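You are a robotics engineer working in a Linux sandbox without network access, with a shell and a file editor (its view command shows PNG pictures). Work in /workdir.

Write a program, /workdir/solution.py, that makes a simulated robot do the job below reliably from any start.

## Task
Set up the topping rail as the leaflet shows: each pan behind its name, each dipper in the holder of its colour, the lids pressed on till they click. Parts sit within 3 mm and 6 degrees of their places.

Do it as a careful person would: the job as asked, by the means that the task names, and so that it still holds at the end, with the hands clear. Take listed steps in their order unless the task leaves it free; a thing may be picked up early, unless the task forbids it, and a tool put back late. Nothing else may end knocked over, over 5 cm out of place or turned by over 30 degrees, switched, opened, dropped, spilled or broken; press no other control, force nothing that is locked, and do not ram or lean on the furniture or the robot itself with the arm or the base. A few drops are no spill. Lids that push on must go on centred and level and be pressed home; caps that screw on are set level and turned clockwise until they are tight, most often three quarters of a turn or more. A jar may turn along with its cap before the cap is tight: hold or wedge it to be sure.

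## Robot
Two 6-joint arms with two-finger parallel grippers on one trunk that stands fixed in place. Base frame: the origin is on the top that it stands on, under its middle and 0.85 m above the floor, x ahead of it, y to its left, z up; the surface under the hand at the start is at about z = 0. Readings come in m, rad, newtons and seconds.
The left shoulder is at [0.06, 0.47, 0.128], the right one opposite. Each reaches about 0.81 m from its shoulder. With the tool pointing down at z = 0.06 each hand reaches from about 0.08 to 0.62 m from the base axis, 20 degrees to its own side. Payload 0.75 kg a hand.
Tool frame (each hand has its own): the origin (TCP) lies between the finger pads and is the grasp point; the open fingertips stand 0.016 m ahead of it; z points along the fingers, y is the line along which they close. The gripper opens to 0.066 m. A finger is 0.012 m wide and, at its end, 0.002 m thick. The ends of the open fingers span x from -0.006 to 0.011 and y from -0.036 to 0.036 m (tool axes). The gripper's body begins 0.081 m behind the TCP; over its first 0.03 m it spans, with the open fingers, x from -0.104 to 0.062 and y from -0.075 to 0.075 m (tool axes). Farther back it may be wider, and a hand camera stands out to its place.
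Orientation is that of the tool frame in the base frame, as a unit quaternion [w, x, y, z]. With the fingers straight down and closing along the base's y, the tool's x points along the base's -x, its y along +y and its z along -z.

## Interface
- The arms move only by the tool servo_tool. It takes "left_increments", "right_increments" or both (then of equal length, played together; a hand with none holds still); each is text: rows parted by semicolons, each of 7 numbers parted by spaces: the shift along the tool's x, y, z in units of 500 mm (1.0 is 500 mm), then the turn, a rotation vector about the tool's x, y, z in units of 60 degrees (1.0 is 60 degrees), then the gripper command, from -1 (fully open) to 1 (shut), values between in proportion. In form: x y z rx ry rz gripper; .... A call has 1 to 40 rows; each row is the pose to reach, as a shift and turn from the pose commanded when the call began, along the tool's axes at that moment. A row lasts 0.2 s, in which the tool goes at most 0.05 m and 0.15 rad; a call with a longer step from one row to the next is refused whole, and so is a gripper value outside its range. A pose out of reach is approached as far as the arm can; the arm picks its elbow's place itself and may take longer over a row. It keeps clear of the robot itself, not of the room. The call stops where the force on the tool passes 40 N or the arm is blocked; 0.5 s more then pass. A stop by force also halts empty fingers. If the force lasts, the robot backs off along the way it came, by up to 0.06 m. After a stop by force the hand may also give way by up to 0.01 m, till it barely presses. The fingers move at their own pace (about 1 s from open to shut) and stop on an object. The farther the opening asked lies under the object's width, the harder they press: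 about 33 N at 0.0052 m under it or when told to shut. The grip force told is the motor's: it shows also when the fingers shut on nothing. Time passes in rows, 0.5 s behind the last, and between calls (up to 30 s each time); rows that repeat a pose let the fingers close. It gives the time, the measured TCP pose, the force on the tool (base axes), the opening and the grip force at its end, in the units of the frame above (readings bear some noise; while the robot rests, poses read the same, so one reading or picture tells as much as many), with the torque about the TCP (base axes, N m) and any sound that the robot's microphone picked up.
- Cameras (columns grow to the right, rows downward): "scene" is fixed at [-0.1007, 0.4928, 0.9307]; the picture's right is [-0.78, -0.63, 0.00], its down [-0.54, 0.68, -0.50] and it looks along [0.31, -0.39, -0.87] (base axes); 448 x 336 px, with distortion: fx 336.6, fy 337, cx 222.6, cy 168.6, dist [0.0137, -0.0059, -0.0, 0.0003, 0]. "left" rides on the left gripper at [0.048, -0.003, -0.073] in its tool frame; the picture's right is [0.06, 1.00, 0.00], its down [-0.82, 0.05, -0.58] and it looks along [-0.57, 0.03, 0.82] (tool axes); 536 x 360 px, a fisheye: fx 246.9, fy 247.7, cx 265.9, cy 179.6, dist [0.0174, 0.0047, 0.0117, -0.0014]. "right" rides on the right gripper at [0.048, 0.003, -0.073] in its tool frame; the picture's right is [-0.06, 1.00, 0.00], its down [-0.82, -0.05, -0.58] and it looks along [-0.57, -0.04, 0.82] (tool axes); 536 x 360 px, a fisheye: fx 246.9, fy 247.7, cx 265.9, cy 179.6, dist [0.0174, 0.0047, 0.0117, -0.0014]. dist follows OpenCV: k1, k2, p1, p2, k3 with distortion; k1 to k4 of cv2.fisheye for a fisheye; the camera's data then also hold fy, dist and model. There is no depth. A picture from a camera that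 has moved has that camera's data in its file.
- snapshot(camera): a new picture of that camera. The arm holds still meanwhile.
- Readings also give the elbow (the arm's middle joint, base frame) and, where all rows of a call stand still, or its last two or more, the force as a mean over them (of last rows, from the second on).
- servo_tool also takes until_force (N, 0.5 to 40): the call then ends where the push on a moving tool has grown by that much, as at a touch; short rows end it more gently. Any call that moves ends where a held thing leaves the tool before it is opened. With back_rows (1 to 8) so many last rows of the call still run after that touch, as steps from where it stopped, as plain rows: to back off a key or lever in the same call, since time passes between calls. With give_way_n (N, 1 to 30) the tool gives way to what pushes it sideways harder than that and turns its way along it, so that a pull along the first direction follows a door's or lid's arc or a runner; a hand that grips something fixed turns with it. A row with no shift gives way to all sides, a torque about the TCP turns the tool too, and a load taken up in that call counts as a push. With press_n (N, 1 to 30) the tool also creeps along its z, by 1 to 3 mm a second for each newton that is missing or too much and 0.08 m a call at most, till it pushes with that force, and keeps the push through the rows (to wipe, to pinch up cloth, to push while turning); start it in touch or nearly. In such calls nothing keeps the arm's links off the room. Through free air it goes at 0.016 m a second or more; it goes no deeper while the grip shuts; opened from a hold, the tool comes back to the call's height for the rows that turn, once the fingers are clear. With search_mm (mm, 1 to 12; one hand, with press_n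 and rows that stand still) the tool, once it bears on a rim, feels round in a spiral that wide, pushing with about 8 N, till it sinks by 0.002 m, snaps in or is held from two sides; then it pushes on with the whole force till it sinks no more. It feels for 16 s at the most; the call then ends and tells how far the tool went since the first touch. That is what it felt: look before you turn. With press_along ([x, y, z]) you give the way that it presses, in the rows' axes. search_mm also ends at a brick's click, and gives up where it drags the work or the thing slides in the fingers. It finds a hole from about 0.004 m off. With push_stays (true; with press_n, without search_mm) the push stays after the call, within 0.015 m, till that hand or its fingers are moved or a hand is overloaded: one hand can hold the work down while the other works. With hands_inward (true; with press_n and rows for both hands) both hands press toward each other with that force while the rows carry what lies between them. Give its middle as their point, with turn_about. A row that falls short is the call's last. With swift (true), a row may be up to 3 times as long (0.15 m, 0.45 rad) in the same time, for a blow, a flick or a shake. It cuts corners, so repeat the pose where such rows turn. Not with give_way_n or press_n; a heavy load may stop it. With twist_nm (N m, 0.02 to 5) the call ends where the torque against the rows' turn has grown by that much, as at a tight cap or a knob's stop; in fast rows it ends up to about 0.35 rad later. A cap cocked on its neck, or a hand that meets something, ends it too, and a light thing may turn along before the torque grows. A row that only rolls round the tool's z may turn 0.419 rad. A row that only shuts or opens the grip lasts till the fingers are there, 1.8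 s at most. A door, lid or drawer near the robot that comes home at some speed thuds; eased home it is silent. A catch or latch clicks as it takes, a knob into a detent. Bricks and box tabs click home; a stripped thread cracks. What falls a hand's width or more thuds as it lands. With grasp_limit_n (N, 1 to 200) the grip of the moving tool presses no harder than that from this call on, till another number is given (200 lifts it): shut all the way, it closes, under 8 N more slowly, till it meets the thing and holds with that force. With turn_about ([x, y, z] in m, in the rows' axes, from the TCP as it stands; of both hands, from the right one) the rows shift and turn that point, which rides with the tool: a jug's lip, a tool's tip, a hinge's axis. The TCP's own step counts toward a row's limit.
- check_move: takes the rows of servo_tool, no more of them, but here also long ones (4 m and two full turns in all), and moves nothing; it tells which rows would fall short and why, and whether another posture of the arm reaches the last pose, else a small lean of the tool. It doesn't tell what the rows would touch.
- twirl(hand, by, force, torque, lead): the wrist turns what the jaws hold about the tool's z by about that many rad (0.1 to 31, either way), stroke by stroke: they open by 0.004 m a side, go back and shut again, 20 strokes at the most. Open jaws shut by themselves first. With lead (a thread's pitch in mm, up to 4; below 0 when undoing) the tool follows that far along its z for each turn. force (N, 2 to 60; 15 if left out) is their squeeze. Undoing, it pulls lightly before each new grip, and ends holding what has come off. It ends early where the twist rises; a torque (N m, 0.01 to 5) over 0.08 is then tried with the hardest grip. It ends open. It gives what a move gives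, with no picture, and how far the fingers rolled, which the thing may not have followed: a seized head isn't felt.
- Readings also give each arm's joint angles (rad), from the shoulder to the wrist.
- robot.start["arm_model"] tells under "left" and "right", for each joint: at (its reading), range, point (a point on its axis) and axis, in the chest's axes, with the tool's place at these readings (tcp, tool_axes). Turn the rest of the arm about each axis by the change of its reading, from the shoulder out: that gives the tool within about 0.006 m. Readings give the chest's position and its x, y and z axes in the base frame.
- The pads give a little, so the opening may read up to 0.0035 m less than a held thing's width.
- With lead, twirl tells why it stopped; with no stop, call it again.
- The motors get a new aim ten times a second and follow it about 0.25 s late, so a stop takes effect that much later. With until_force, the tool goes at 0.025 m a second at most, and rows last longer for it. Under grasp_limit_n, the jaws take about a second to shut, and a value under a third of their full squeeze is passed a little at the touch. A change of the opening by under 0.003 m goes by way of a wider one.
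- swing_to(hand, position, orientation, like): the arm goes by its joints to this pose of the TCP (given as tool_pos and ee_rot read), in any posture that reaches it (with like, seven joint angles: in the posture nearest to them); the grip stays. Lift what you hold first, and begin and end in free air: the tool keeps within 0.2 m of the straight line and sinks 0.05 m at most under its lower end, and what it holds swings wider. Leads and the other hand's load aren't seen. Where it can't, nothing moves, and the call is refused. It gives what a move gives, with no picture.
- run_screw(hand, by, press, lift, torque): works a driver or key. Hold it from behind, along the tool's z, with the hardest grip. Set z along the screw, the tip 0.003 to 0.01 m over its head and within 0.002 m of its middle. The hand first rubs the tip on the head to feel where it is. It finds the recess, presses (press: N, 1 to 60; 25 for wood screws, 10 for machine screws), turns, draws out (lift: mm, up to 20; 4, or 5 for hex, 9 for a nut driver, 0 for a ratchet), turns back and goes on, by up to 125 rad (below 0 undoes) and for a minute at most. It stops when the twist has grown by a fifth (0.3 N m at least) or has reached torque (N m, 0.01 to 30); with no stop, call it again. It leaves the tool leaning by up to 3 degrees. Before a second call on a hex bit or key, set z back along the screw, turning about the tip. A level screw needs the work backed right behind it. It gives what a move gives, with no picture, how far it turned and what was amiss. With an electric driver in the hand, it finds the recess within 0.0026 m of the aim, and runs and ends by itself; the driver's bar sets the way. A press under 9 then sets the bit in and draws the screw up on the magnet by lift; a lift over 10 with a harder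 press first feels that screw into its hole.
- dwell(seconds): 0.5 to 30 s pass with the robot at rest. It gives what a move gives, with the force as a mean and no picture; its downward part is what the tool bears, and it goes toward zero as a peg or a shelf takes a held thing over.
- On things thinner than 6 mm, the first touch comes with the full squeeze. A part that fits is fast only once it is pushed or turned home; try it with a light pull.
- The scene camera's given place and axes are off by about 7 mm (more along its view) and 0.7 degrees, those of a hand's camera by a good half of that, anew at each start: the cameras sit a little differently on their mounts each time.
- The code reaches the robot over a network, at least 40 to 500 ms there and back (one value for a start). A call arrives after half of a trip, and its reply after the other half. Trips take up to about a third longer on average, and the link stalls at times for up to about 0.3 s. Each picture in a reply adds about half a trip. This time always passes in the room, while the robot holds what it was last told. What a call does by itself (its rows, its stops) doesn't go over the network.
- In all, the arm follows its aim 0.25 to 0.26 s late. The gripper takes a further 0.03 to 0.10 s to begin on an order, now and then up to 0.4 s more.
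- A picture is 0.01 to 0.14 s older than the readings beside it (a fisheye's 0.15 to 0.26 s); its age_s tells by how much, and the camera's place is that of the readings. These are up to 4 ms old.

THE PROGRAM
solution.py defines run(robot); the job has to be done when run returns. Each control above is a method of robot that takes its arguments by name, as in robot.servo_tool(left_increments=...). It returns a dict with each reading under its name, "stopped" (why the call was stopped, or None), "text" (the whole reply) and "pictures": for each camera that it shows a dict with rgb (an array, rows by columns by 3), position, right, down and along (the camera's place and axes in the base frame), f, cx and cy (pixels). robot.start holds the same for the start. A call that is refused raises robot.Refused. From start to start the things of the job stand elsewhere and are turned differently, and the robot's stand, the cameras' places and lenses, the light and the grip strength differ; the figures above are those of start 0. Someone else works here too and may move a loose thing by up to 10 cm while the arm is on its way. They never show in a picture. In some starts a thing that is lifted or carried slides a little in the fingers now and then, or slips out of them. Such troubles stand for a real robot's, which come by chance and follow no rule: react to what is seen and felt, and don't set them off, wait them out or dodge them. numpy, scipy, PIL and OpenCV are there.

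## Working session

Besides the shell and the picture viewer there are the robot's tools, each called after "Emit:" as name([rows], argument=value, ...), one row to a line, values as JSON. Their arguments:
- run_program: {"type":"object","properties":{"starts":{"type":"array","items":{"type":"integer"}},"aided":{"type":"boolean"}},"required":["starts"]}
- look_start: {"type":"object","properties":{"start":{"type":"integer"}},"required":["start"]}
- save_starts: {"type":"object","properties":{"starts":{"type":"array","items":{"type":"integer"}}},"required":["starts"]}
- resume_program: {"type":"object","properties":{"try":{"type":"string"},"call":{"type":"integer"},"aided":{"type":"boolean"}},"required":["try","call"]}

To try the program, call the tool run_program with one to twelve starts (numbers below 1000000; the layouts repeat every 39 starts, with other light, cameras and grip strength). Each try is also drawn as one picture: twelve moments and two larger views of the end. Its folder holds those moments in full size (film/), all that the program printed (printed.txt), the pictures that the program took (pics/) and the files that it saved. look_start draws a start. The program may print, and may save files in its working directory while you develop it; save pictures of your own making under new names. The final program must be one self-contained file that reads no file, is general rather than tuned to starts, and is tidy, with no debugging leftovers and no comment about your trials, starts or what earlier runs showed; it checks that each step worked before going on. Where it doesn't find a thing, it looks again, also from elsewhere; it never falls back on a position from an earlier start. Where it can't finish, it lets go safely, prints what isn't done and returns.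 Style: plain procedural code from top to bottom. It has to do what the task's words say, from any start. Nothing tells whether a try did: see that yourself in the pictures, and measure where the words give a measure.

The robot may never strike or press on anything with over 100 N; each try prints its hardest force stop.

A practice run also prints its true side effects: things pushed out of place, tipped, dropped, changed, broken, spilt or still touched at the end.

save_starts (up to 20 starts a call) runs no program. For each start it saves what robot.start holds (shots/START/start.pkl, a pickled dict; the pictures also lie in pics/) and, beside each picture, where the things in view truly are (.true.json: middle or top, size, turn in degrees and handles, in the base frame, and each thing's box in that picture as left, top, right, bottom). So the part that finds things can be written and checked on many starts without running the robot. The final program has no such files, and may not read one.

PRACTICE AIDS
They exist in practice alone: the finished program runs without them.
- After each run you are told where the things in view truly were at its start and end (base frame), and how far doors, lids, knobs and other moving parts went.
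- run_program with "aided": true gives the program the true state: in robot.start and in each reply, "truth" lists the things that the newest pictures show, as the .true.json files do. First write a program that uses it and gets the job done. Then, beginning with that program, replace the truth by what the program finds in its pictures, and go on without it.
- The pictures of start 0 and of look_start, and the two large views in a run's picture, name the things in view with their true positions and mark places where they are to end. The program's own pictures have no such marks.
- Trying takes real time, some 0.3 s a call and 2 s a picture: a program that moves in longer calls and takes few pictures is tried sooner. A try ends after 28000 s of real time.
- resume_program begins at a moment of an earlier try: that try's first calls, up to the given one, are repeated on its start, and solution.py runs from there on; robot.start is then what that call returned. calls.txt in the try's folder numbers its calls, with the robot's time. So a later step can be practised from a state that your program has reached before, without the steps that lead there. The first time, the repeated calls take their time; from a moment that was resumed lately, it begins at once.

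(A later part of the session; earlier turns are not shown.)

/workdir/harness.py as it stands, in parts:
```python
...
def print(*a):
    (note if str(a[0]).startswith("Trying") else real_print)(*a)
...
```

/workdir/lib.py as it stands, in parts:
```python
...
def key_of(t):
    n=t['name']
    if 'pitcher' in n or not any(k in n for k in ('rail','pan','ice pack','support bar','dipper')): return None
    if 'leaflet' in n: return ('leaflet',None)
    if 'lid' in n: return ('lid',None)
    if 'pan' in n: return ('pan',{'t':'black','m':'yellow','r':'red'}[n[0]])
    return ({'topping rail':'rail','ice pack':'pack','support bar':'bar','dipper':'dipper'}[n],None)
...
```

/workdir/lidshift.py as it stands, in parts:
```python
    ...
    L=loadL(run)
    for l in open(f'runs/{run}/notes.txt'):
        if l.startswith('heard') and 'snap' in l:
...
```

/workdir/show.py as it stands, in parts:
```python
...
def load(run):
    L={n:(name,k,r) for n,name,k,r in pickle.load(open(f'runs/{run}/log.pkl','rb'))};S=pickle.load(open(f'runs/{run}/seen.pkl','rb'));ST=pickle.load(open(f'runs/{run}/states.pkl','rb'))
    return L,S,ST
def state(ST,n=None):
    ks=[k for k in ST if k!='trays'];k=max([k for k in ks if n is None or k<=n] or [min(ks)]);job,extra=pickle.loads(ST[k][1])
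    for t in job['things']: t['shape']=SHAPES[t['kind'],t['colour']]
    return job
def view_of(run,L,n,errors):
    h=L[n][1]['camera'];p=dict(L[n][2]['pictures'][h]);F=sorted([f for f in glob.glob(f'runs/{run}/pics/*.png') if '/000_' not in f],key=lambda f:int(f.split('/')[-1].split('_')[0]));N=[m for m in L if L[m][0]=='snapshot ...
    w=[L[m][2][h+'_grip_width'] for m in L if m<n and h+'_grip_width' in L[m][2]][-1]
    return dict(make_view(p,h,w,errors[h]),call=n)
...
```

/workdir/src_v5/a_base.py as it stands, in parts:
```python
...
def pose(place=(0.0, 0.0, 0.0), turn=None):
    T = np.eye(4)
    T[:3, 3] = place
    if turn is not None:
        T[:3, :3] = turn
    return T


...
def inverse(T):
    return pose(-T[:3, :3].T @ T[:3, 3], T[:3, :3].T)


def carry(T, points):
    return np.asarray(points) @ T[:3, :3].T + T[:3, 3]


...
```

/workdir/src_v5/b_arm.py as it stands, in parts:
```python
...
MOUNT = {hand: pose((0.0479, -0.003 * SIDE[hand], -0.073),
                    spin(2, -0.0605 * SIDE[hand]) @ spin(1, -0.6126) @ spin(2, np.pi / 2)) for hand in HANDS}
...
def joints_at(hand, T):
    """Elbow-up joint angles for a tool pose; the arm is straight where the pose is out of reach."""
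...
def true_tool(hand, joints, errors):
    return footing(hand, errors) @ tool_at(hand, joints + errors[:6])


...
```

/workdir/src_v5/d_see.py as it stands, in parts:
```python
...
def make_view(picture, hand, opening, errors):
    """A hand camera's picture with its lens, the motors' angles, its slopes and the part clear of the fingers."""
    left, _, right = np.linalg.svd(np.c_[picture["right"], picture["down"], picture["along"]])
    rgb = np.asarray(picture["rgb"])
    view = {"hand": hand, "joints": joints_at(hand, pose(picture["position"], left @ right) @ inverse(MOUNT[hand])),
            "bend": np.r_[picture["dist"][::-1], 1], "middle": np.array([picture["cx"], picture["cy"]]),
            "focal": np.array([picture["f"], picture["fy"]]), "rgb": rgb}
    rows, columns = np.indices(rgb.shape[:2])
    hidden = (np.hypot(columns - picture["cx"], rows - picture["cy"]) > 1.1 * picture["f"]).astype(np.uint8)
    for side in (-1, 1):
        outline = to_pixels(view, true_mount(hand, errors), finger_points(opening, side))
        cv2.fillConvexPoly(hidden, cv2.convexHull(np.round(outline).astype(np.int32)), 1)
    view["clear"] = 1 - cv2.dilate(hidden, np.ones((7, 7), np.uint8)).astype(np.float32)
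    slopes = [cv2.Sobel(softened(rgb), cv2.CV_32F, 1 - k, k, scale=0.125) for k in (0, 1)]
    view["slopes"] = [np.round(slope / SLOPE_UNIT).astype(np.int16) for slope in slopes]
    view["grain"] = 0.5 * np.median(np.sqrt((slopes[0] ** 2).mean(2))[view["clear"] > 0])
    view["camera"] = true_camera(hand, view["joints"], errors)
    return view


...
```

```bash
cd /workdir; export OMP_NUM_THREADS=1 OPENBLAS_NUM_THREADS=1; grep -n "dipper" runs/021_start123/notes.txt | grep -v cand | cut -c1-200 | head -70; cat tr.py
```

```text
70:found dipper black [ 303.7 -235.     6.1] -100 tilt 0.2 1.95
77:found dipper yellow [ 364.8 -246.1    6.2] -100 tilt 0.3 1.99
80:found dipper red [ 242.6 -223.8    5.7] -101 tilt 0.1 2.11
416:plan dipper [0.2 0.  0.  0.2 0.  0.  0.2 0.  0. ]
417:MOVE dipper right call 463 [ 242.6 -223.8    5.7] to [ 90.  -60.2  22. ] tool [  0.   19.9 108. ] [ 0.  0. -1.] bank 0
418:locate dipper 467 0.77 [  0.6   0.4   0.    1.   -1.5 -16. ] [ 243.2 -223.4    5.7]
422:locate dipper 471 0.79 [ 0.6  0.4  0.1  1.1 -1.7 -8. ] [ 243.2 -223.4    5.8]
424:locate dipper 473 0.78 [-0.  -0.3  0.1 -2.3 -1.9  2.7] [ 243.1 -223.8    5.9]
426:hold dipper 476 0.71 [ 0.3  0.1 -0.4 -0.2  2.4  1.3]
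428:hold dipper 478 0.70 [ 0.4 -0.1 -0.2  1.4  2.4 -0.6]
435:hold dipper 483 0.74 [-0.1  0.1  0.  -0.7 -0.4  0.2]
439:hold dipper 485 0.75 [-0.1  0.1  0.  -0.5 -0.9  0.2]
447:RESULT dipper 498 4 0.81 [ -0.5   0.6  -0.1  -0.3   1.  -14. ] 0.82 [-1.5  0.2 -0.5 -4.9 16.3 18.4]
448:plan dipper [0.2 0.  0.2 0. ]
449:MOVE dipper right call 499 [ 364.8 -246.1    6.2] to [  0.  -60.2  22. ] tool [  2.5  17.4 108. ] [ 0.  0. -1.] bank 0
450:locate dipper 504 0.80 [ 0.6  0.3  0.1  2.3 -4.7  8.8] [ 365.4 -245.8    6.3]
452:locate dipper 506 0.75 [ 0.6  0.6  0.2  3.4 -3.1 34.6] [ 365.4 -245.5    6.4]
455:locate dipper 509 0.76 [  0.4   0.9   0.2   1.5  -1.7 -10.6] [ 365.2 -245.2    6.3]
457:locate dipper 511 0.79 [ 0.6  0.4  0.2  2.9 -2.8 26.4] [ 365.4 -245.7    6.4]
461:locate dipper 515 0.76 [ 0.2  0.   0.3  3.8 -1.  42.5] [ 365.6 -245.7    6.7]
463:hold dipper 518 0.76 [-0.4 -0.5 -0.1  3.  -4.6 -1.3]
465:hold dipper 520 0.73 [-0.2 -0.3 -0.1  1.8 -1.  -0.6]
471:hold dipper 524 0.54 [ 0.6  0.1  0.1 -0.9  2.6  0.3]
472:SLID dipper 524 0.76 [  0.1   1.5   2.9 -14.2 -10.8  -2.4]
476:hold dipper 526 0.78 [ 0.  -0.1  0.   0.7  0.  -0.1]
480:hold dipper 528 0.77 [ 0.  -0.1 -0.2  1.7 -0.1 -0.3]
486:RESULT dipper 539 4 0.82 [  0.   -0.    0.    1.2  -0.5 -13.9] 0.83 [  0.    0.2   0.3   4.1  -4.4 -30.3]
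487:RESULT dipper 539 4 0.85 [ -0.5   0.7   0.1   1.7  -0.1 -17.6] 0.86 [ -0.9   1.6   1.1  12.7  -5.6 -25.5]
488:plan dipper [0.2]
489:MOVE dipper right call 540 [ 303.7 -235.     6.1] to [-90.  -60.2  22. ] tool [  3.7  17.4 109. ] [-0.3  0.  -0.9] bank 0
490:locate dipper 545 0.74 [ 0.1 -0.3  0.   0.2  3.1 -1.1] [ 303.8 -235.3    6.1]
492:locate dipper 547 0.70 [ 0.1 -0.1  0.   0.   0.4 14. ] [ 303.8 -235.1    6.1]
494:locate dipper 549 0.73 [-0.9 -0.2  0.  -0.2  2.3  3. ] [ 303.  -235.2    6.1]
496:hold dipper 552 0.67 [ 0.7 -0.1  0.1  0.9  5.5  1. ]
498:hold dipper 554 0.64 [ 0.1 -0.1 -0.   0.9  1.   0.3]
504:hold dipper 558 0.62 [-0.1 -0.  -0.   0.2 -0.3 -0. ]
505:SLID dipper 558 0.72 [  4.6   1.4   2.9 -13.1  51.7  -3.8]
509:hold dipper 560 0.42 [-0.2 -0.  -0.1  0.2 -1.2 -0. ]
510:SLID dipper 560 0.70 [  6.1   2.6   0.6 -24.6  48.8  -4.4]
517:hold dipper 565 0.41 [ 0.5  0.2  0.1 -1.5  2.9 -0.2]
518:SLID dipper 565 0.68 [  5.1   3.4  -1.3 -31.7  17.9  -7.9]
525:hold dipper 570 0.35 [ 0.2  0.   0.1 -0.2  1.3  0. ]
526:SLID dipper 570 0.66 [  5.    5.1   1.  -53.7  42.8  -2.1]
528:TROUBLE 570 the dipper can't be set in with this grip
529:Trying again, as the dipper can't be set in with this grip.
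531:hold dipper 574 0.29 [-0.1  0.5  0.1 -4.2 -0.7 -0.8]
534:plan dipper [0.7]
535:MOVE dipper right call 580 [ 303.  -235.2    6.1] to [-90.  -60.2  22. ] tool [ -1.4  17.4 110.1] [-0.3  0.  -1. ] bank 0
536:locate dipper 584 0.33 [ 1.6  2.1  0.  -0.8  3.4 22.8] [ 304.6 -233.2    6.2]
537:FORGET dipper black [ 303.  -235.2    6.1]
538:TROUBLE 584 the dipper isn't where it was
539:Trying again, as the dipper isn't where it was.
import sys,pickle
from lib import *
def truth_at(L,n):
    for m in range(n,-1,-1):
        if m in L and L[m][2].get('truth') : return m,L[m][2]['truth']
def loadL(run): return {n:(name,k,r) for n,name,k,r in pickle.load(open(f'runs/{run}/log.pkl','rb'))}
def rel(L,n,kinds=None):
    m,T=truth_at(L,n);rail=None
    for j in range(n,-1,-1):
        for t in (L[j][2].get('truth') or []) if j in L else []:
            if t['name']=='topping rail' and rail is None: rail=truth_pose(t)
        if rail is not None: break
    out=[]
    for t in T:
        k=key_of(t)
        if k and k[0] not in('rail','leaflet') and (not kinds or k[0] in kinds):
            P=inverse(rail)@truth_pose(t)
            if abs(P[0,3])<.16 and abs(P[1,3])<.11: out.append('%s(%.1f %.1f z%.1f..%.1f y%.1f)'%(k[0],*P[:2,3]*1e3,t['foot_top_z'][0]*1e3,t['foot_top_z'][1]*1e3,np.degrees(yaw_of(P))))
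    return m,' '.join(out)
if __name__=='__main__':
    L=loadL(sys.argv[1]);kinds=[a for a in sys.argv[2:] if not a.isdigit()]
    for n in [int(a) for a in sys.argv[2:] if a.isdigit()]: print(*rel(L,n,kinds))
```

```bash
cd /workdir; export OMP_NUM_THREADS=1 OPENBLAS_NUM_THREADS=1; cat p0.txt p1.txt | sed 's/np.float64//g; s/leaf \[array/leaf/'; sed -n '498,530p' runs/021_start123/notes.txt | cut -c1-170; python3 show.py 021_start123 1.0 552 554 558 560 565 570; python3 tr.py 021_start123 dipper 554 558 560 565 570
```

```text
39 missing [] bad [] leaf([ 0.03, -0.  ])] []
42 missing [] bad [] leaf([ 0.01, -0.  ])] []
50 missing [] bad [] leaf([-0.03,  0.  ])] []
53 missing [] bad [] leaf([ 0.03, -0.  ])] []
58 missing [('bar', None)] bad [] leaf([0.07, 0.03])] [('bar', '*', (0.83), 0)]
67 missing [] bad [] leaf([ 0.05, -0.  ])] []
108 missing [] bad [] leaf([0.02, 0.  ])] []
46 missing [] bad [] leaf([0.05, 0.02])] []
79 missing [] bad [] leaf([ 0.15, -0.15])] []
80 missing [] bad [] leaf([-0.1 , -0.14])] []
83 missing [] bad [] leaf([-0.03,  0.01])] []
90 missing [('bar', None)] bad [] leaf([ 0.06, -0.  ])] [('bar', '*', (0.79), 4), ('bar', 'FALSE', (0.72), 0), ('bar', 'FALSE', (0.71), 0)]
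94 missing [] bad [] leaf([0.02, 0.01])] []
98 missing [] bad [] leaf([ 0.02, -0.  ])] []
121 missing [] bad [] leaf([ 0.05, -0.08])] []
123 missing [] bad [] leaf([0.05, 0.01])] []
125 missing [] bad [] leaf([0.03, 0.01])] []
126 missing [('bar', None)] bad [] leaf([ 0.04, -0.01])] [('bar', '*', (0.75), 4), ('bar', 'FALSE', (0.59), 4), ('bar', 'FALSE', (0.45), 4), ('bar', 'FALSE', (0.0), 0)]
127 missing [] bad [] leaf([0.03, 0.  ])] []
130 missing [] bad [] leaf([ 0.19, -0.1 ])] []
132 missing [] bad [] leaf([-0.02,  0.19])] []
134 missing [] bad [] leaf([ 0.01, -0.  ])] []
135 missing [] bad [] leaf([ 0.04, -0.07])] []
138 missing [('bar', None)] bad [] leaf([ 0.03, -0.  ])] [('bar', '*', (0.8), 4), ('bar', 'FALSE', (0.6), 4)]
139 missing [] bad [] leaf([0.01, 0.  ])] []
140 missing [] bad [] leaf([ 0.02, -0.  ])] []
hold dipper 554 0.64 [ 0.1 -0.1 -0.   0.9  1.   0.3]
rail 554 0.77 [ 0.1  0.1 -0.1 -1.6  0.7  1.1]
line up 0 [ 13.    0.4 -18.8   4.6   9.5   0.4]
  settle 555 [-0.6 -1.2  0.6 10.6  5.3 -5.2] [ -2.9 -15.3  27.5   9.5 -19.5  -0.4]
  settle 556 [-0.6 -1.1  3.2  7.7  5.  -5.4] [ -2.1 -11.7  12.    7.2  -5.3   2.7]
  settle 557 [ 0.1  0.2 -0.3 -0.6  1.  -0.3] [-0.1  2.  -2.7  0.5  1.6  0.5]
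hold dipper 558 0.62 [-0.1 -0.  -0.   0.2 -0.3 -0. ]
SLID dipper 558 0.72 [  4.6   1.4   2.9 -13.1  51.7  -3.8]
rail 558 0.82 [-0.1 -0.1  0.5 -0.9  0.1  2. ]
line up 1 [ -0.1   0.3   1.2 -53.3   9.8   2.7]
  settle 559 [ 0.5  0.2 -1.5  0.3  5.3 -2.9] [-2.1  3.8 -1.7  4.5 -0.1  1.3]
hold dipper 560 0.42 [-0.2 -0.  -0.1  0.2 -1.2 -0. ]
SLID dipper 560 0.70 [  6.1   2.6   0.6 -24.6  48.8  -4.4]
rail 560 0.80 [-0.1 -0.   0.2 -0.5 -0.3 -0.4]
line up 2 [  0.3  -0.5  -3.  -49.2  26.    1.1]
  settle 561 [-0.4 -0.7 -1.   4.3 -2.5  1.5] [ -0.  -15.5  32.9   0.2 -21.9  -5. ]
  settle 562 [ 0.1 -1.  -5.9 -7.6  6.3 -2.9] [-1.6  0.4 18.1  1.8 -8.9  0.3]
  settle 563 [-1.2 -0.7 -3.4 -7.5  5.9 -0.1] [0.7 1.5 7.6 1.6 0.2 1.1]
  settle 564 [-0.2 -0.3 -4.  -5.9  4.8 -1.6] [-0.4  3.7  5.6  1.2 -2.1  1.2]
hold dipper 565 0.41 [ 0.5  0.2  0.1 -1.5  2.9 -0.2]
SLID dipper 565 0.68 [  5.1   3.4  -1.3 -31.7  17.9  -7.9]
rail 565 0.82 [ 0.1 -0.1  0.2 -0.7  0.2  0.6]
line up 3 [  0.   -2.8  -6.6 -27.6  35.6  -1.5]
  settle 566 [  0.1  -1.2  -3.8 -17.4   2.1   0.6] [  1.   14.  -16.2  -6.4  18.3   2.6]
  settle 567 [-0.4 -1.  -3.9 -6.1  7.7  3.8] [-1.7  0.9 10.9  4.7 -1.9 -5.1]
  settle 568 [-0.1 -0.7 -3.8 -6.1  5.3 -0.8] [-1.   1.4  9.6  1.8 -3.1 -0.4]
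  settle 569 [ 0.5 -0.3 -3.6 -0.3 -0.1 -1.6] [ -0.8  -6.8  24.9  -0.5 -17.8  -2.4]
hold dipper 570 0.35 [ 0.2  0.   0.1 -0.2  1.3  0. ]
SLID dipper 570 0.66 [  5.    5.1   1.  -53.7  42.8  -2.1]
rail 570 0.81 [ 0.   0.2 -0.1 -0.2  0.4 -1.7]
TROUBLE 570 the dipper can't be set in with this grip
Trying again, as the dipper can't be set in with this grip.
  went 573 [-0.7 -1.2 -0.6 -7.   3.8 -2.2]
554 dipper(-90.2 -72.9 z57.0..173.0 y0.0) dipper(-0.1 -60.1 z22.0..137.0 y-1.0) dipper(90.2 -59.4 z22.0..137.0 y1.0)
558 dipper(-90.3 -59.8 z39.0..154.0 y0.0) dipper(-0.1 -60.1 z22.0..137.0 y-1.0) dipper(90.2 -59.4 z22.0..137.0 y1.0)
560 dipper(-87.3 -61.1 z41.0..158.0 y0.0) dipper(-0.1 -60.1 z22.0..137.0 y-1.0) dipper(90.2 -59.4 z22.0..137.0 y1.0)
565 dipper(-86.4 -62.1 z36.0..155.0 y0.0) dipper(-0.1 -60.1 z22.0..137.0 y-1.0) dipper(90.2 -59.4 z22.0..137.0 y1.0)
570 dipper(-82.5 -64.4 z33.0..154.0 y1.0) dipper(-0.1 -60.1 z22.0..137.0 y-1.0) dipper(90.2 -59.4 z22.0..137.0 y1.0)
```

View /workdir/v/a.png

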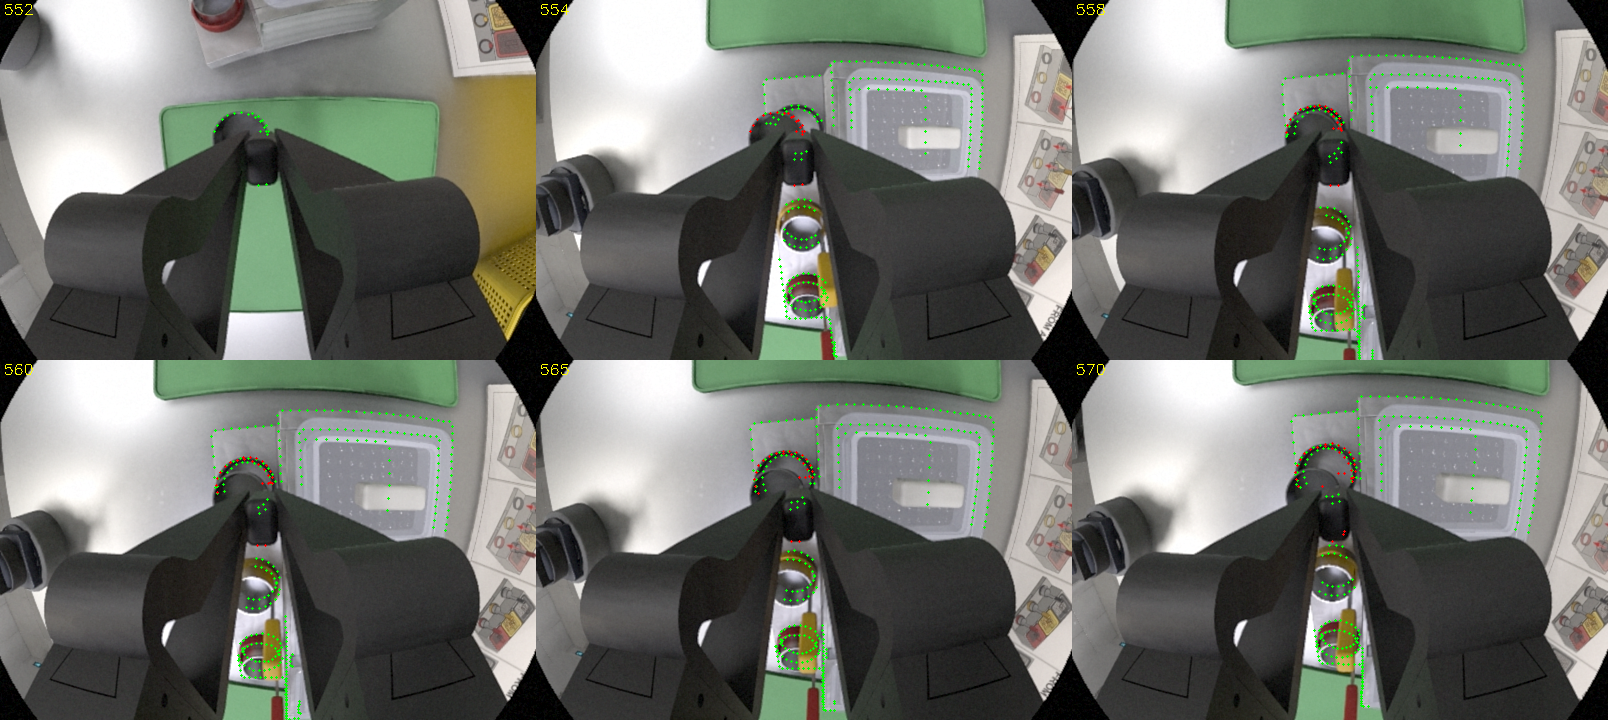

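```bash
cd /workdir; export OMP_NUM_THREADS=1 OPENBLAS_NUM_THREADS=1; cat > slid.py <<'E'
from show import *
import re
for run in sorted(r.split('/')[-1] for p in sys.argv[1:] for r in glob.glob('runs/'+p)):
    lines=open(f'runs/{run}/notes.txt').read().splitlines();H=[];last=None
    for i,l in enumerate(lines):
        if l.startswith('MOVE'): last=None
        m=re.match(r'hold (\w+) (\d+) (\S+)',l)
        if m:
            s=re.match(r'SLID (\w+) (\d+) (\S+) (.*)',lines[i+1]);cur=(int(m[2]),float(s[3]) if s else float(m[3]))
            H.append((m[1],int(m[2]),float(m[3]),last,s and (float(s[3]),s[4])));last=cur
    L,S,ST=load(run);job=state(ST)
    def inhand(n,kind):
        h=L[n][1]['camera'];p=L[n][2]['pictures'][h];l,_,r=np.linalg.svd(np.c_[p['right'],p['down'],p['along']])
        tool=true_tool(h,joints_at(h,pose(p['position'],l@r)@inverse(MOUNT[h])),job['errors'][h])
        c=[t for t in L[n][2].get('truth') or [] if key_of(t) and key_of(t)[0]==kind]
        if not c: return np.full(3,np.nan)
        return min((carry(inverse(tool),t['centre']) for t in c),key=np.linalg.norm)*1e3
    for kind,n,share,last,s in H:
        d=inhand(n,kind)-inhand(last[0],kind) if last else np.full(3,np.nan)
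        if last and (s or np.linalg.norm(d[[0,2]])>2.6): print(run[9:],kind,n,'was %.2f now %.2f'%(last[1],share),'SLID %.2f %s'%(s[0],re.sub(' +',' ',s[1])) if s else '-','true',np.round(d,1))
E
python3 slid.py '019_*' '02[01]_*'
```

```text
39 pack 100 was 0.83 now 0.77 - true [-3.3 -0.3  1.6]
39 pack 132 was 0.84 now 0.50 SLID 0.85 [ -5.1 0.4 3.2 -4.8 -139.6 5.7] true [-2.7  0.5  2.6]
39 bar 241 was 0.81 now 0.74 - true [ 4.6  2.2 -4.9]
39 bar 294 was 0.86 now 0.78 - true [-10.5   8.   -2.3]
39 pan 333 was 0.83 now 0.82 - true [ 7.4 -7.7  0.4]
39 pan 368 was 0.70 now 0.73 - true [-7.6  6.8 -0. ]
39 pan 405 was 0.85 now 0.84 - true [-3.1  0.8  0.5]
39 lid 443 was 0.71 now 0.70 - true [ -7.1 -11.4  -0.5]
39 lid 515 was 0.79 now 0.74 - true [ 9.4  0.2 -0.3]
42 pack 104 was 0.79 now 0.80 - true [ 6.4 -0.6 -1.6]
42 pack 138 was 0.83 now 0.53 SLID 0.80 [ -3.2 0.1 5.4 -2.4 -149.3 1.4] true [-7.   2.8  6.6]
42 pack 143 was 0.80 now 0.83 - true [ 4.8 -2.7 -0.7]
42 pack 165 was 0.89 now 0.87 - true [ 4.6 -3.   1.6]
42 pack 172 was 0.87 now 0.59 SLID 0.80 [ 0.7 -0.2 1.3 4. 37.4 3.9] true [ 1.  -0.2  0.5]
42 bar 315 was 0.73 now 0.63 SLID 0.73 [ -3.1 -0.2 -0.6 0.5 -101.3 1.4] true [-1.2  0.1 -0.3]
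42 pan 384 was 0.77 now 0.79 - true [-4.4 -0.6  1.1]
42 pan 406 was 0.79 now 0.81 - true [-4.6 -1.  -0.2]
42 pan 441 was 0.66 now 0.68 - true [-4.5 -0.7  0.1]
42 pan 463 was 0.70 now 0.70 - true [-4.8 -1.1  0.4]
42 lid 564 was 0.80 now 0.56 SLID 0.80 [-0. -0.1 4.5 4.5 -3.4 0.7] true [ 1.2 -0.8  4.4]
42 dipper 598 was 0.69 now 0.59 SLID 0.74 [ -0.9 -1.3 4.6 11.6 -7.4 -14.8] true [2.9 5.2 3.2]
42 dipper 630 was 0.72 now 0.67 - true [ 3.1  4.7 -0.5]
42 dipper 662 was 0.76 now 0.75 - true [ 3.5  5.  -0.1]
50 bar 165 was 0.83 now 0.80 - true [-2.8 -2.5 -0.2]
50 pan 241 was 0.63 now 0.66 SLID 0.74 [ 0.3 0.3 -0.3 -6.7 -20.1 -3.4] true [-0.5  0.3  0.3]
50 pan 303 was 0.71 now 0.76 - true [2.7 2.  2.1]
50 dipper 471 was 0.78 now 0.75 - true [-2.4  1.3 -1.1]
50 dipper 570 was 0.73 now 0.70 - true [-3.9  1.7 -1.2]
53 pack 107 was 0.83 now 0.82 - true [-4.   1.6  0.9]
53 pan 349 was 0.78 now 0.74 - true [ 3.1 -3.9  0.1]
53 lid 406 was 0.72 now 0.73 - true [ 4.8 -2.9 -0.6]
53 lid 442 was 0.79 now 0.73 - true [-4.8 -2.3 -2. ]
53 lid 481 was 0.78 now 0.78 - true [-4.2 -1.7 -4. ]
58 pack 98 was 0.82 now 0.83 - true [ 5.3 -2.4  1. ]
58 pack 136 was 0.73 now 0.60 SLID 0.78 [ 1.4 0.8 -1.8 -9.3 33.5 17.1] true [4.1 0.3 2.7]
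58 bar 170 was 0.83 now 0.83 - true [ 2.6 -5.1 -0.6]
58 bar 207 was 0.85 now 0.80 - true [-6.5  0.8  0.1]
58 pan 245 was 0.79 now 0.79 - true [-4.6 -8.3  1.1]
58 pan 289 was 0.74 now 0.69 - true [-5.1 -4.6 -0.1]
58 lid 370 was 0.79 now 0.72 - true [-4.2 -1.   0.2]
58 lid 404 was 0.76 now 0.72 - true [-2.3  5.8 -1.3]
58 lid 438 was 0.72 now 0.75 - true [-3.6  4.9 -1.5]
67 pack 125 was 0.74 now 0.69 - true [-4.3 -1.3 -0.8]
67 pack 181 was 0.80 now 0.82 - true [ 2.9 -2.4  0.7]
67 pan 330 was 0.77 now 0.82 - true [-3.7 -3.  -0.3]
67 pan 365 was 0.70 now 0.71 - true [-2.9 -2.3 -1.8]
67 pan 402 was 0.87 now 0.81 - true [-2.7 -2.7 -1.5]
67 lid 435 was 0.70 now 0.80 - true [-2.9 -1.7  0.3]
108 pack 126 was 0.81 now 0.81 - true [ 1.9 -2.5  2.9]
108 pack 159 was 0.78 now 0.74 - true [8.2 1.5 0.9]
108 bar 228 was 0.84 now 0.77 - true [10.6 -8.9  3. ]
108 pan 268 was 0.80 now 0.82 - true [-5.2 10.   0.1]
108 pan 299 was 0.70 now 0.76 - true [ 3.9 -9.4  1. ]
108 pan 331 was 0.85 now 0.81 - true [ 3.1 -1.1  0.4]
108 pan 352 was 0.83 now 0.84 - true [ 7.1 -1.4  2.3]
108 lid 389 was 0.75 now 0.76 - true [11.6 -8.5  2.4]
108 lid 424 was 0.81 now 0.72 - true [ 9.6 10.9  3.4]
108 lid 461 was 0.75 now 0.71 - true [-8.1  1.4 -0.5]
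46 bar 189 was 0.86 now 0.76 - true [11.3  2.   0.3]
46 bar 195 was 0.76 now 0.66 SLID 0.79 [ 1.2 0.1 2. -1.3 3.4 -3.1] true [-0.1 -0.6  1.7]
46 bar 234 was 0.81 now 0.72 - true [11.5  1.2  0.5]
46 pan 336 was 0.77 now 0.75 - true [ 5.4 -6.4 -0.1]
46 pan 359 was 0.76 now 0.77 - true [-7.2 -5.4 -0.2]
46 lid 391 was 0.79 now 0.80 - true [11.9 -1.9 -0.5]
46 lid 426 was 0.77 now 0.82 - true [11.1  3.  -0.8]
46 dipper 581 was 0.74 now 0.62 SLID 0.72 [ -0.3 1.6 0.7 -14.8 0.9 -5.6] true [-0.1  0.2  3.7]
46 dipper 583 was 0.72 now 0.67 SLID 0.77 [ 0.3 -0.4 1.2 3.7 -6.5 2.6] true [-1.  -0.7  0.1]
79 pack 99 was 0.82 now 0.82 - true [ 4.6 -0.8  0.2]
79 bar 188 was 0.77 now 0.75 - true [3.2 0.3 1.3]
79 bar 219 was 0.84 now 0.78 - true [ 4.7 -4.2  0.5]
79 pan 254 was 0.84 now 0.81 - true [7.9 4.3 0.4]
79 pan 320 was 0.88 now 0.81 - true [-3.1  5.1 -0.1]
79 lid 354 was 0.78 now 0.71 - true [4.6 1.5 0.1]
79 lid 440 was 0.83 now 0.78 - true [-4.9 -5.2 -1.1]
79 lid 445 was 0.78 now 0.60 SLID 0.73 [ -1.4 0.6 2.2 -19. -28.6 -5.8] true [-1.5  0.5  4. ]
79 lid 448 was 0.73 now 0.69 SLID 0.80 [ -0.8 -0.4 0.6 15.1 -15.9 28.3] true [ 0.2 -0.4  0. ]
79 dipper 483 was 0.70 now 0.69 - true [ 2.5 -5.3  2.5]
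79 dipper 487 was 0.69 now 0.64 SLID 0.75 [ 2. -0.1 -5.2 1.1 -13. -0.1] true [0.4 0.8 0.8]
79 dipper 491 was 0.75 now 0.61 SLID 0.76 [ -3.4 -0.3 -2.7 2.4 -52.1 1.2] true [-2.6 -0.6  3.6]
79 dipper 495 was 0.74 now 0.44 SLID 0.73 [ -9.4 0.1 1.9 -1. -59.6 1.8] true [-3.4 -0.5  0.4]
79 dipper 507 was 0.60 now 0.36 SLID 0.74 [ -5.2 -0.2 0.8 1.8 -34.8 1.7] true [-0.1 -0.9 -1. ]
79 dipper 564 was 0.71 now 0.48 SLID 0.74 [ -7.2 0. -0.2 -0.6 -74.2 1.1] true [ 0.1 -5.3  5.1]
79 dipper 600 was 0.80 now 0.74 - true [-4.2  5.1  2.6]
90 pack 172 was 0.76 now 0.77 - true [-6.9 -1.6  0.1]
90 pack 194 was 0.82 now 0.81 - true [5.2 0.9 2.7]
90 bar 224 was 0.78 now 0.76 - true [-13.2   5.5  -0.1]
90 pan 324 was 0.73 now 0.67 - true [ 4.9  6.1 -0.3]
90 pan 346 was 0.70 now 0.69 - true [-9.8  8.8  1.6]
90 pan 379 was 0.81 now 0.75 - true [ 5.2  5.9 -0.2]
90 pan 402 was 0.78 now 0.75 - true [-10.2   8.4   1.1]
90 lid 497 was 0.75 now 0.75 - true [17.5  2.1  0.1]
94 pack 142 was 0.77 now 0.69 SLID 0.82 [ 1.1 -0.7 -0.2 -7.3 28.4 -9. ] true [-0.1  0.  -1.1]
94 bar 173 was 0.84 now 0.73 - true [ 0.5 -0.5  2.8]
94 lid 430 was 0.78 now 0.68 SLID 0.77 [ 0.1 0. 2.5 -11.9 20.7 0.2] true [-1.9  0.6  2.6]
94 dipper 503 was 0.73 now 0.69 SLID 0.79 [ -1.3 0.3 0.5 -1.5 -41.8 -0. ] true [ 1.1 -0.6  4.5]
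98 pack 101 was 0.84 now 0.83 - true [10.1 -5.8  3. ]
98 bar 169 was 0.78 now 0.73 - true [15.1  3.8 -0.9]
98 bar 205 was 0.82 now 0.81 - true [-6.2  2.5 -1.2]
98 pan 242 was 0.83 now 0.77 - true [-17.6  -1.6  -0.7]
98 pan 272 was 0.70 now 0.58 - true [-17.7  -3.2  -3.2]
98 pan 304 was 0.85 now 0.80 - true [-9.6 -9.   0.2]
98 pan 326 was 0.78 now 0.78 - true [ -5.8 -10.   -0.8]
98 lid 359 was 0.70 now 0.79 - true [ 6.5 -9.7  0.8]
98 lid 455 was 0.68 now 0.79 - true [13.6 -3.7 -0.3]
98 dipper 489 was 0.73 now 0.73 - true [ 6.7 -3.7 -0.3]
121 pack 167 was 0.72 now 0.58 SLID 0.84 [ 0.9 -0.5 0.3 -24.6 43.8 21. ] true [ 1.2 -0.5  2. ]
121 bar 207 was 0.82 now 0.83 - true [ 3.1 -3.3 -0.9]
121 bar 249 was 0.81 now 0.78 - true [ 4.3 -0.7  1.7]
121 pan 286 was 0.79 now 0.78 - true [-4.9  0.2 -0.2]
121 pan 325 was 0.73 now 0.75 - true [ 4.6 -0.   1.5]
121 lid 484 was 0.82 now 0.67 - true [-2.6 -2.6 -1.8]
123 pan 268 was 0.73 now 0.77 - true [-5.3 -6.  -3.6]
123 lid 401 was 0.83 now 0.74 - true [ 3.8 -2.2  1.2]
123 lid 440 was 0.79 now 0.79 - true [ 4.2 -2.   2.6]
123 dipper 524 was 0.73 now 0.54 SLID 0.76 [ 0.1 1.5 2.9 -14.2 -10.8 -2.4] true [0.  0.5 5.2]
123 dipper 558 was 0.64 now 0.62 SLID 0.72 [ 4.6 1.4 2.9 -13.1 51.7 -3.8] true [0.4 0.7 0.2]
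123 dipper 560 was 0.72 now 0.42 SLID 0.70 [ 6.1 2.6 0.6 -24.6 48.8 -4.4] true [-0.4 -0.4  0.4]
123 dipper 565 was 0.70 now 0.41 SLID 0.68 [ 5.1 3.4 -1.3 -31.7 17.9 -7.9] true [ 0.7 -0.2  4.6]
123 dipper 570 was 0.68 now 0.35 SLID 0.66 [ 5. 5.1 1. -53.7 42.8 -2.1] true [-0.4  0.3  0.8]
125 pack 113 was 0.70 now 0.67 SLID 0.79 [ -1.1 0.4 0.3 -18.7 21.6 14.1] true [0.  0.1 0.2]
125 pan 286 was 0.70 now 0.71 - true [ 3.2  2.4 -0. ]
125 pan 342 was 0.78 now 0.82 - true [2.4 4.  1.2]
125 lid 398 was 0.78 now 0.71 - true [-4.4  4.9  0.4]
125 lid 435 was 0.64 now 0.59 - true [ 5.3 -3.6  0.3]
125 lid 439 was 0.59 now 0.63 SLID 0.76 [ -0.3 -0.4 -0.6 15.7 -89.7 6.5] true [0.2 0.9 0.1]
125 lid 475 was 0.74 now 0.71 - true [4.  5.  1.2]
125 dipper 509 was 0.63 now 0.68 - true [ 3.1  0.4 -0.4]
126 bar 169 was 0.79 now 0.74 - true [-2.7  0.8 -0.2]
127 pack 163 was 0.67 now 0.59 SLID 0.79 [ -0.9 0.7 0.6 -14.8 -107.3 28.6] true [-1.9  1.1  4.4]
130 pack 119 was 0.78 now 0.71 - true [-4.9 -4.5  2.4]
130 pack 154 was 0.67 now 0.69 - true [ 4.4  4.3 -2.3]
130 pack 159 was 0.69 now 0.59 SLID 0.73 [-2.5 -0. -1.6 2.4 45.9 -0.6] true [ 0.5 -0.3 -0. ]
130 pack 164 was 0.73 now 0.34 SLID 0.77 [ -0.7 0.8 4.3 -11.9 -32.7 23.4] true [-0.   1.7  0.2]
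130 pack 167 was 0.77 now 0.48 SLID 0.80 [ -0.5 1.2 -1.2 -10.6 -41.7 8.5] true [-2.7  0.1  1.8]
130 pack 172 was 0.80 now 0.62 SLID 0.83 [-2.5 0.3 -0.4 -3.4 -0.9 2.3] true [-1.6  0.9  0.6]
130 bar 236 was 0.78 now 0.76 - true [ -5.6 -11.2   0.4]
130 bar 267 was 0.83 now 0.80 - true [4.2 1.7 2.7]
130 pan 303 was 0.80 now 0.79 - true [-2.8 -0.5 -0.6]
130 pan 336 was 0.69 now 0.75 - true [ 6.3 13.3  4. ]
130 pan 370 was 0.76 now 0.75 - true [-2.6 -7.1 -0.6]
130 pan 393 was 0.81 now 0.84 - true [-6.1 -9.6  1.2]
130 lid 423 was 0.81 now 0.79 - true [  3.5 -17.4   0.2]
130 lid 457 was 0.74 now 0.79 - true [-15.7  -2.8   0.5]
130 lid 498 was 0.78 now 0.78 - true [-15.5  -2.3  -8. ]
130 dipper 533 was 0.76 now 0.76 - true [-3.2  1.7 -0.7]
130 dipper 565 was 0.72 now 0.72 - true [-2.8 -0.3  0.2]
132 pack 98 was 0.83 now 0.67 SLID 0.84 [ -1.5 0.1 2.3 12. -55.5 4.7] true [-0.2  0.2  3.3]
132 pack 158 was 0.85 now 0.81 - true [-3.9 -1.  -1.5]
132 bar 348 was 0.70 now 0.79 - true [ 2.1 -3.2  2.6]
132 bar 367 was 0.74 now 0.60 SLID 0.78 [-1.8 -0.1 3.7 -0.2 13.3 2.9] true [ 0.2 -0.8  0.3]
132 lid 584 was 0.71 now 0.60 SLID 0.78 [ -0.8 -0.3 5.5 13.8 -1.5 -10. ] true [-1.4 -3.8  6. ]
132 lid 685 was 0.72 now 0.63 SLID 0.76 [ 0.8 0.2 6.2 -15.6 18.3 -2.2] true [-2.4  3.4  6.2]
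134 pack 109 was 0.85 now 0.84 - true [-2.7 -0.8  0.9]
134 pack 141 was 0.81 now 0.79 - true [ 5.5 -7.8  0.5]
134 bar 198 was 0.88 now 0.82 - true [6.9 3.7 2.2]
134 bar 235 was 0.83 now 0.81 - true [3.  0.9 2.2]
134 pan 276 was 0.71 now 0.70 - true [10.   3.6  0.1]
134 pan 310 was 0.79 now 0.78 - true [-11.6  -3.7  -0.9]
134 pan 360 was 0.79 now 0.77 - true [-6.8  2.5 -0.7]
134 pan 384 was 0.76 now 0.85 - true [3.5 7.8 0.5]
134 lid 419 was 0.78 now 0.75 - true [ 3.  -1.4  0.1]
135 pack 133 was 0.82 now 0.72 - true [-6.1  3.   3.6]
135 pack 139 was 0.72 now 0.77 - true [ 1.2  1.  -2.3]
135 pack 154 was 0.75 now 0.68 SLID 0.78 [ -1.1 -0.1 -0. -3.2 -25.2 -2. ] true [-1.6 -0.3 -0.3]
135 bar 184 was 0.78 now 0.81 - true [-6.2 -4.5  0.7]
135 bar 216 was 0.85 now 0.77 - true [-4.9 -4.5 -1.1]
135 pan 252 was 0.81 now 0.82 - true [8.7 5.4 0.1]
135 pan 315 was 0.85 now 0.81 - true [-3.7 -6.7  0.5]
135 lid 369 was 0.70 now 0.72 - true [ 5.1 -4.7  0.6]
135 lid 462 was 0.73 now 0.80 - true [ 3.4  6.5 -0.1]
138 pack 111 was 0.84 now 0.79 - true [ 7.2 10.   0.3]
138 bar 175 was 0.77 now 0.78 - true [-9.6 -3.8 -2.1]
138 bar 212 was 0.79 now 0.83 - true [-7.9  8.9  0.9]
138 pan 243 was 0.77 now 0.73 - true [14.4 -3.9  0.3]
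138 pan 276 was 0.63 now 0.74 - true [-6.5 -6.  -0.3]
138 pan 308 was 0.86 now 0.88 - true [-11.8   5.6  -5.8]
138 lid 346 was 0.79 now 0.74 - true [-7.5 -8.3 -0.4]
138 lid 421 was 0.82 now 0.80 - true [ -2.9 -12.   -2.1]
139 bar 184 was 0.76 now 0.82 - true [3.6 2.3 1.4]
139 bar 216 was 0.83 now 0.83 - true [4.7 0.7 1.9]
139 pan 269 was 0.82 now 0.80 - true [2.9 3.2 0.7]
139 pan 377 was 0.74 now 0.78 - true [-4.6  1.6  0.1]
139 lid 411 was 0.80 now 0.76 - true [-5.4 -1.5  0.5]
140 bar 164 was 0.78 now 0.72 - true [-3.   1.  -1.2]
140 pan 279 was 0.73 now 0.79 - true [ 4.4  1.  -0.6]
140 pan 312 was 0.70 now 0.71 - true [-3.9  0.4  0.1]
```

```bash
cd /workdir; export OMP_NUM_THREADS=1 OPENBLAS_NUM_THREADS=1; sed -i 's/if last and (s or np.linalg.norm(d\[\[0,2\]\])>2.6)/if last and s/' slid.py; grep -h "found leaflet" v/020_start90.txt; grep "cand bar" v/020_start90.txt; for f in v/0*_start*.txt; do grep "cand bar" $f | awk -v f=$f '{n=NF; if ($(n-1)>0.64 && $(n-3)<0.8 && $n>1) print substr(f,12), $0}'; done | cut -c1-100
```

```text
found leaflet None [557.39  18.22   4.52] -93 tilt 0.9 2.18
  cand bar None [ 124.41 -213.63    1.17] 30 0.94 0.82 0.81 64.8
  cand bar None [ 446.   -556.85    0.56] 75 0.82 0.75 0.79 30.3
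  cand bar None [ 679.21 -703.43   -2.24] 179 0.72 0.68 0.68 70.0
  cand bar None [ 550.23 -135.72   -2.06] 178 0.71 0.69 0.68 -5.4
  cand bar None [ 114.85 -386.33    5.58] 38 0.65 0.50 0.48 -8.3
  cand bar None [ 666.24 -632.49   10.68] 0 0.64 0.70 0.74 70.0
  cand bar None [ -1.1  392.4    4.15] 50 0.64 0.48 0.49 -7.0
  cand bar None [  -6.19 -382.47    6.  ] 116 0.63 0.43 0.44 -1.3
  cand bar None [ 63.06 366.03   6.97] 98 0.60 0.47 0.42 -4.8
50.txt   cand bar None [ 690.42 -520.14    2.12] 169 0.61 0.79 0.66 70.0
58.txt   cand bar None [ 613.4  -214.95    0.62] 31 0.73 0.79 0.83 46.9
46.txt   cand bar None [ 177.49 -445.06    0.07] 2 0.75 0.69 0.67 12.7
90.txt   cand bar None [ 679.21 -703.43   -2.24] 179 0.72 0.68 0.68 70.0
90.txt   cand bar None [ 666.24 -632.49   10.68] 0 0.64 0.70 0.74 70.0
126.txt   cand bar None [ 504.41 -141.06    1.76] 7 0.70 0.78 0.75 51.6
138.txt   cand bar None [497.07  47.81   1.11] 20 0.75 0.77 0.80 50.6
```

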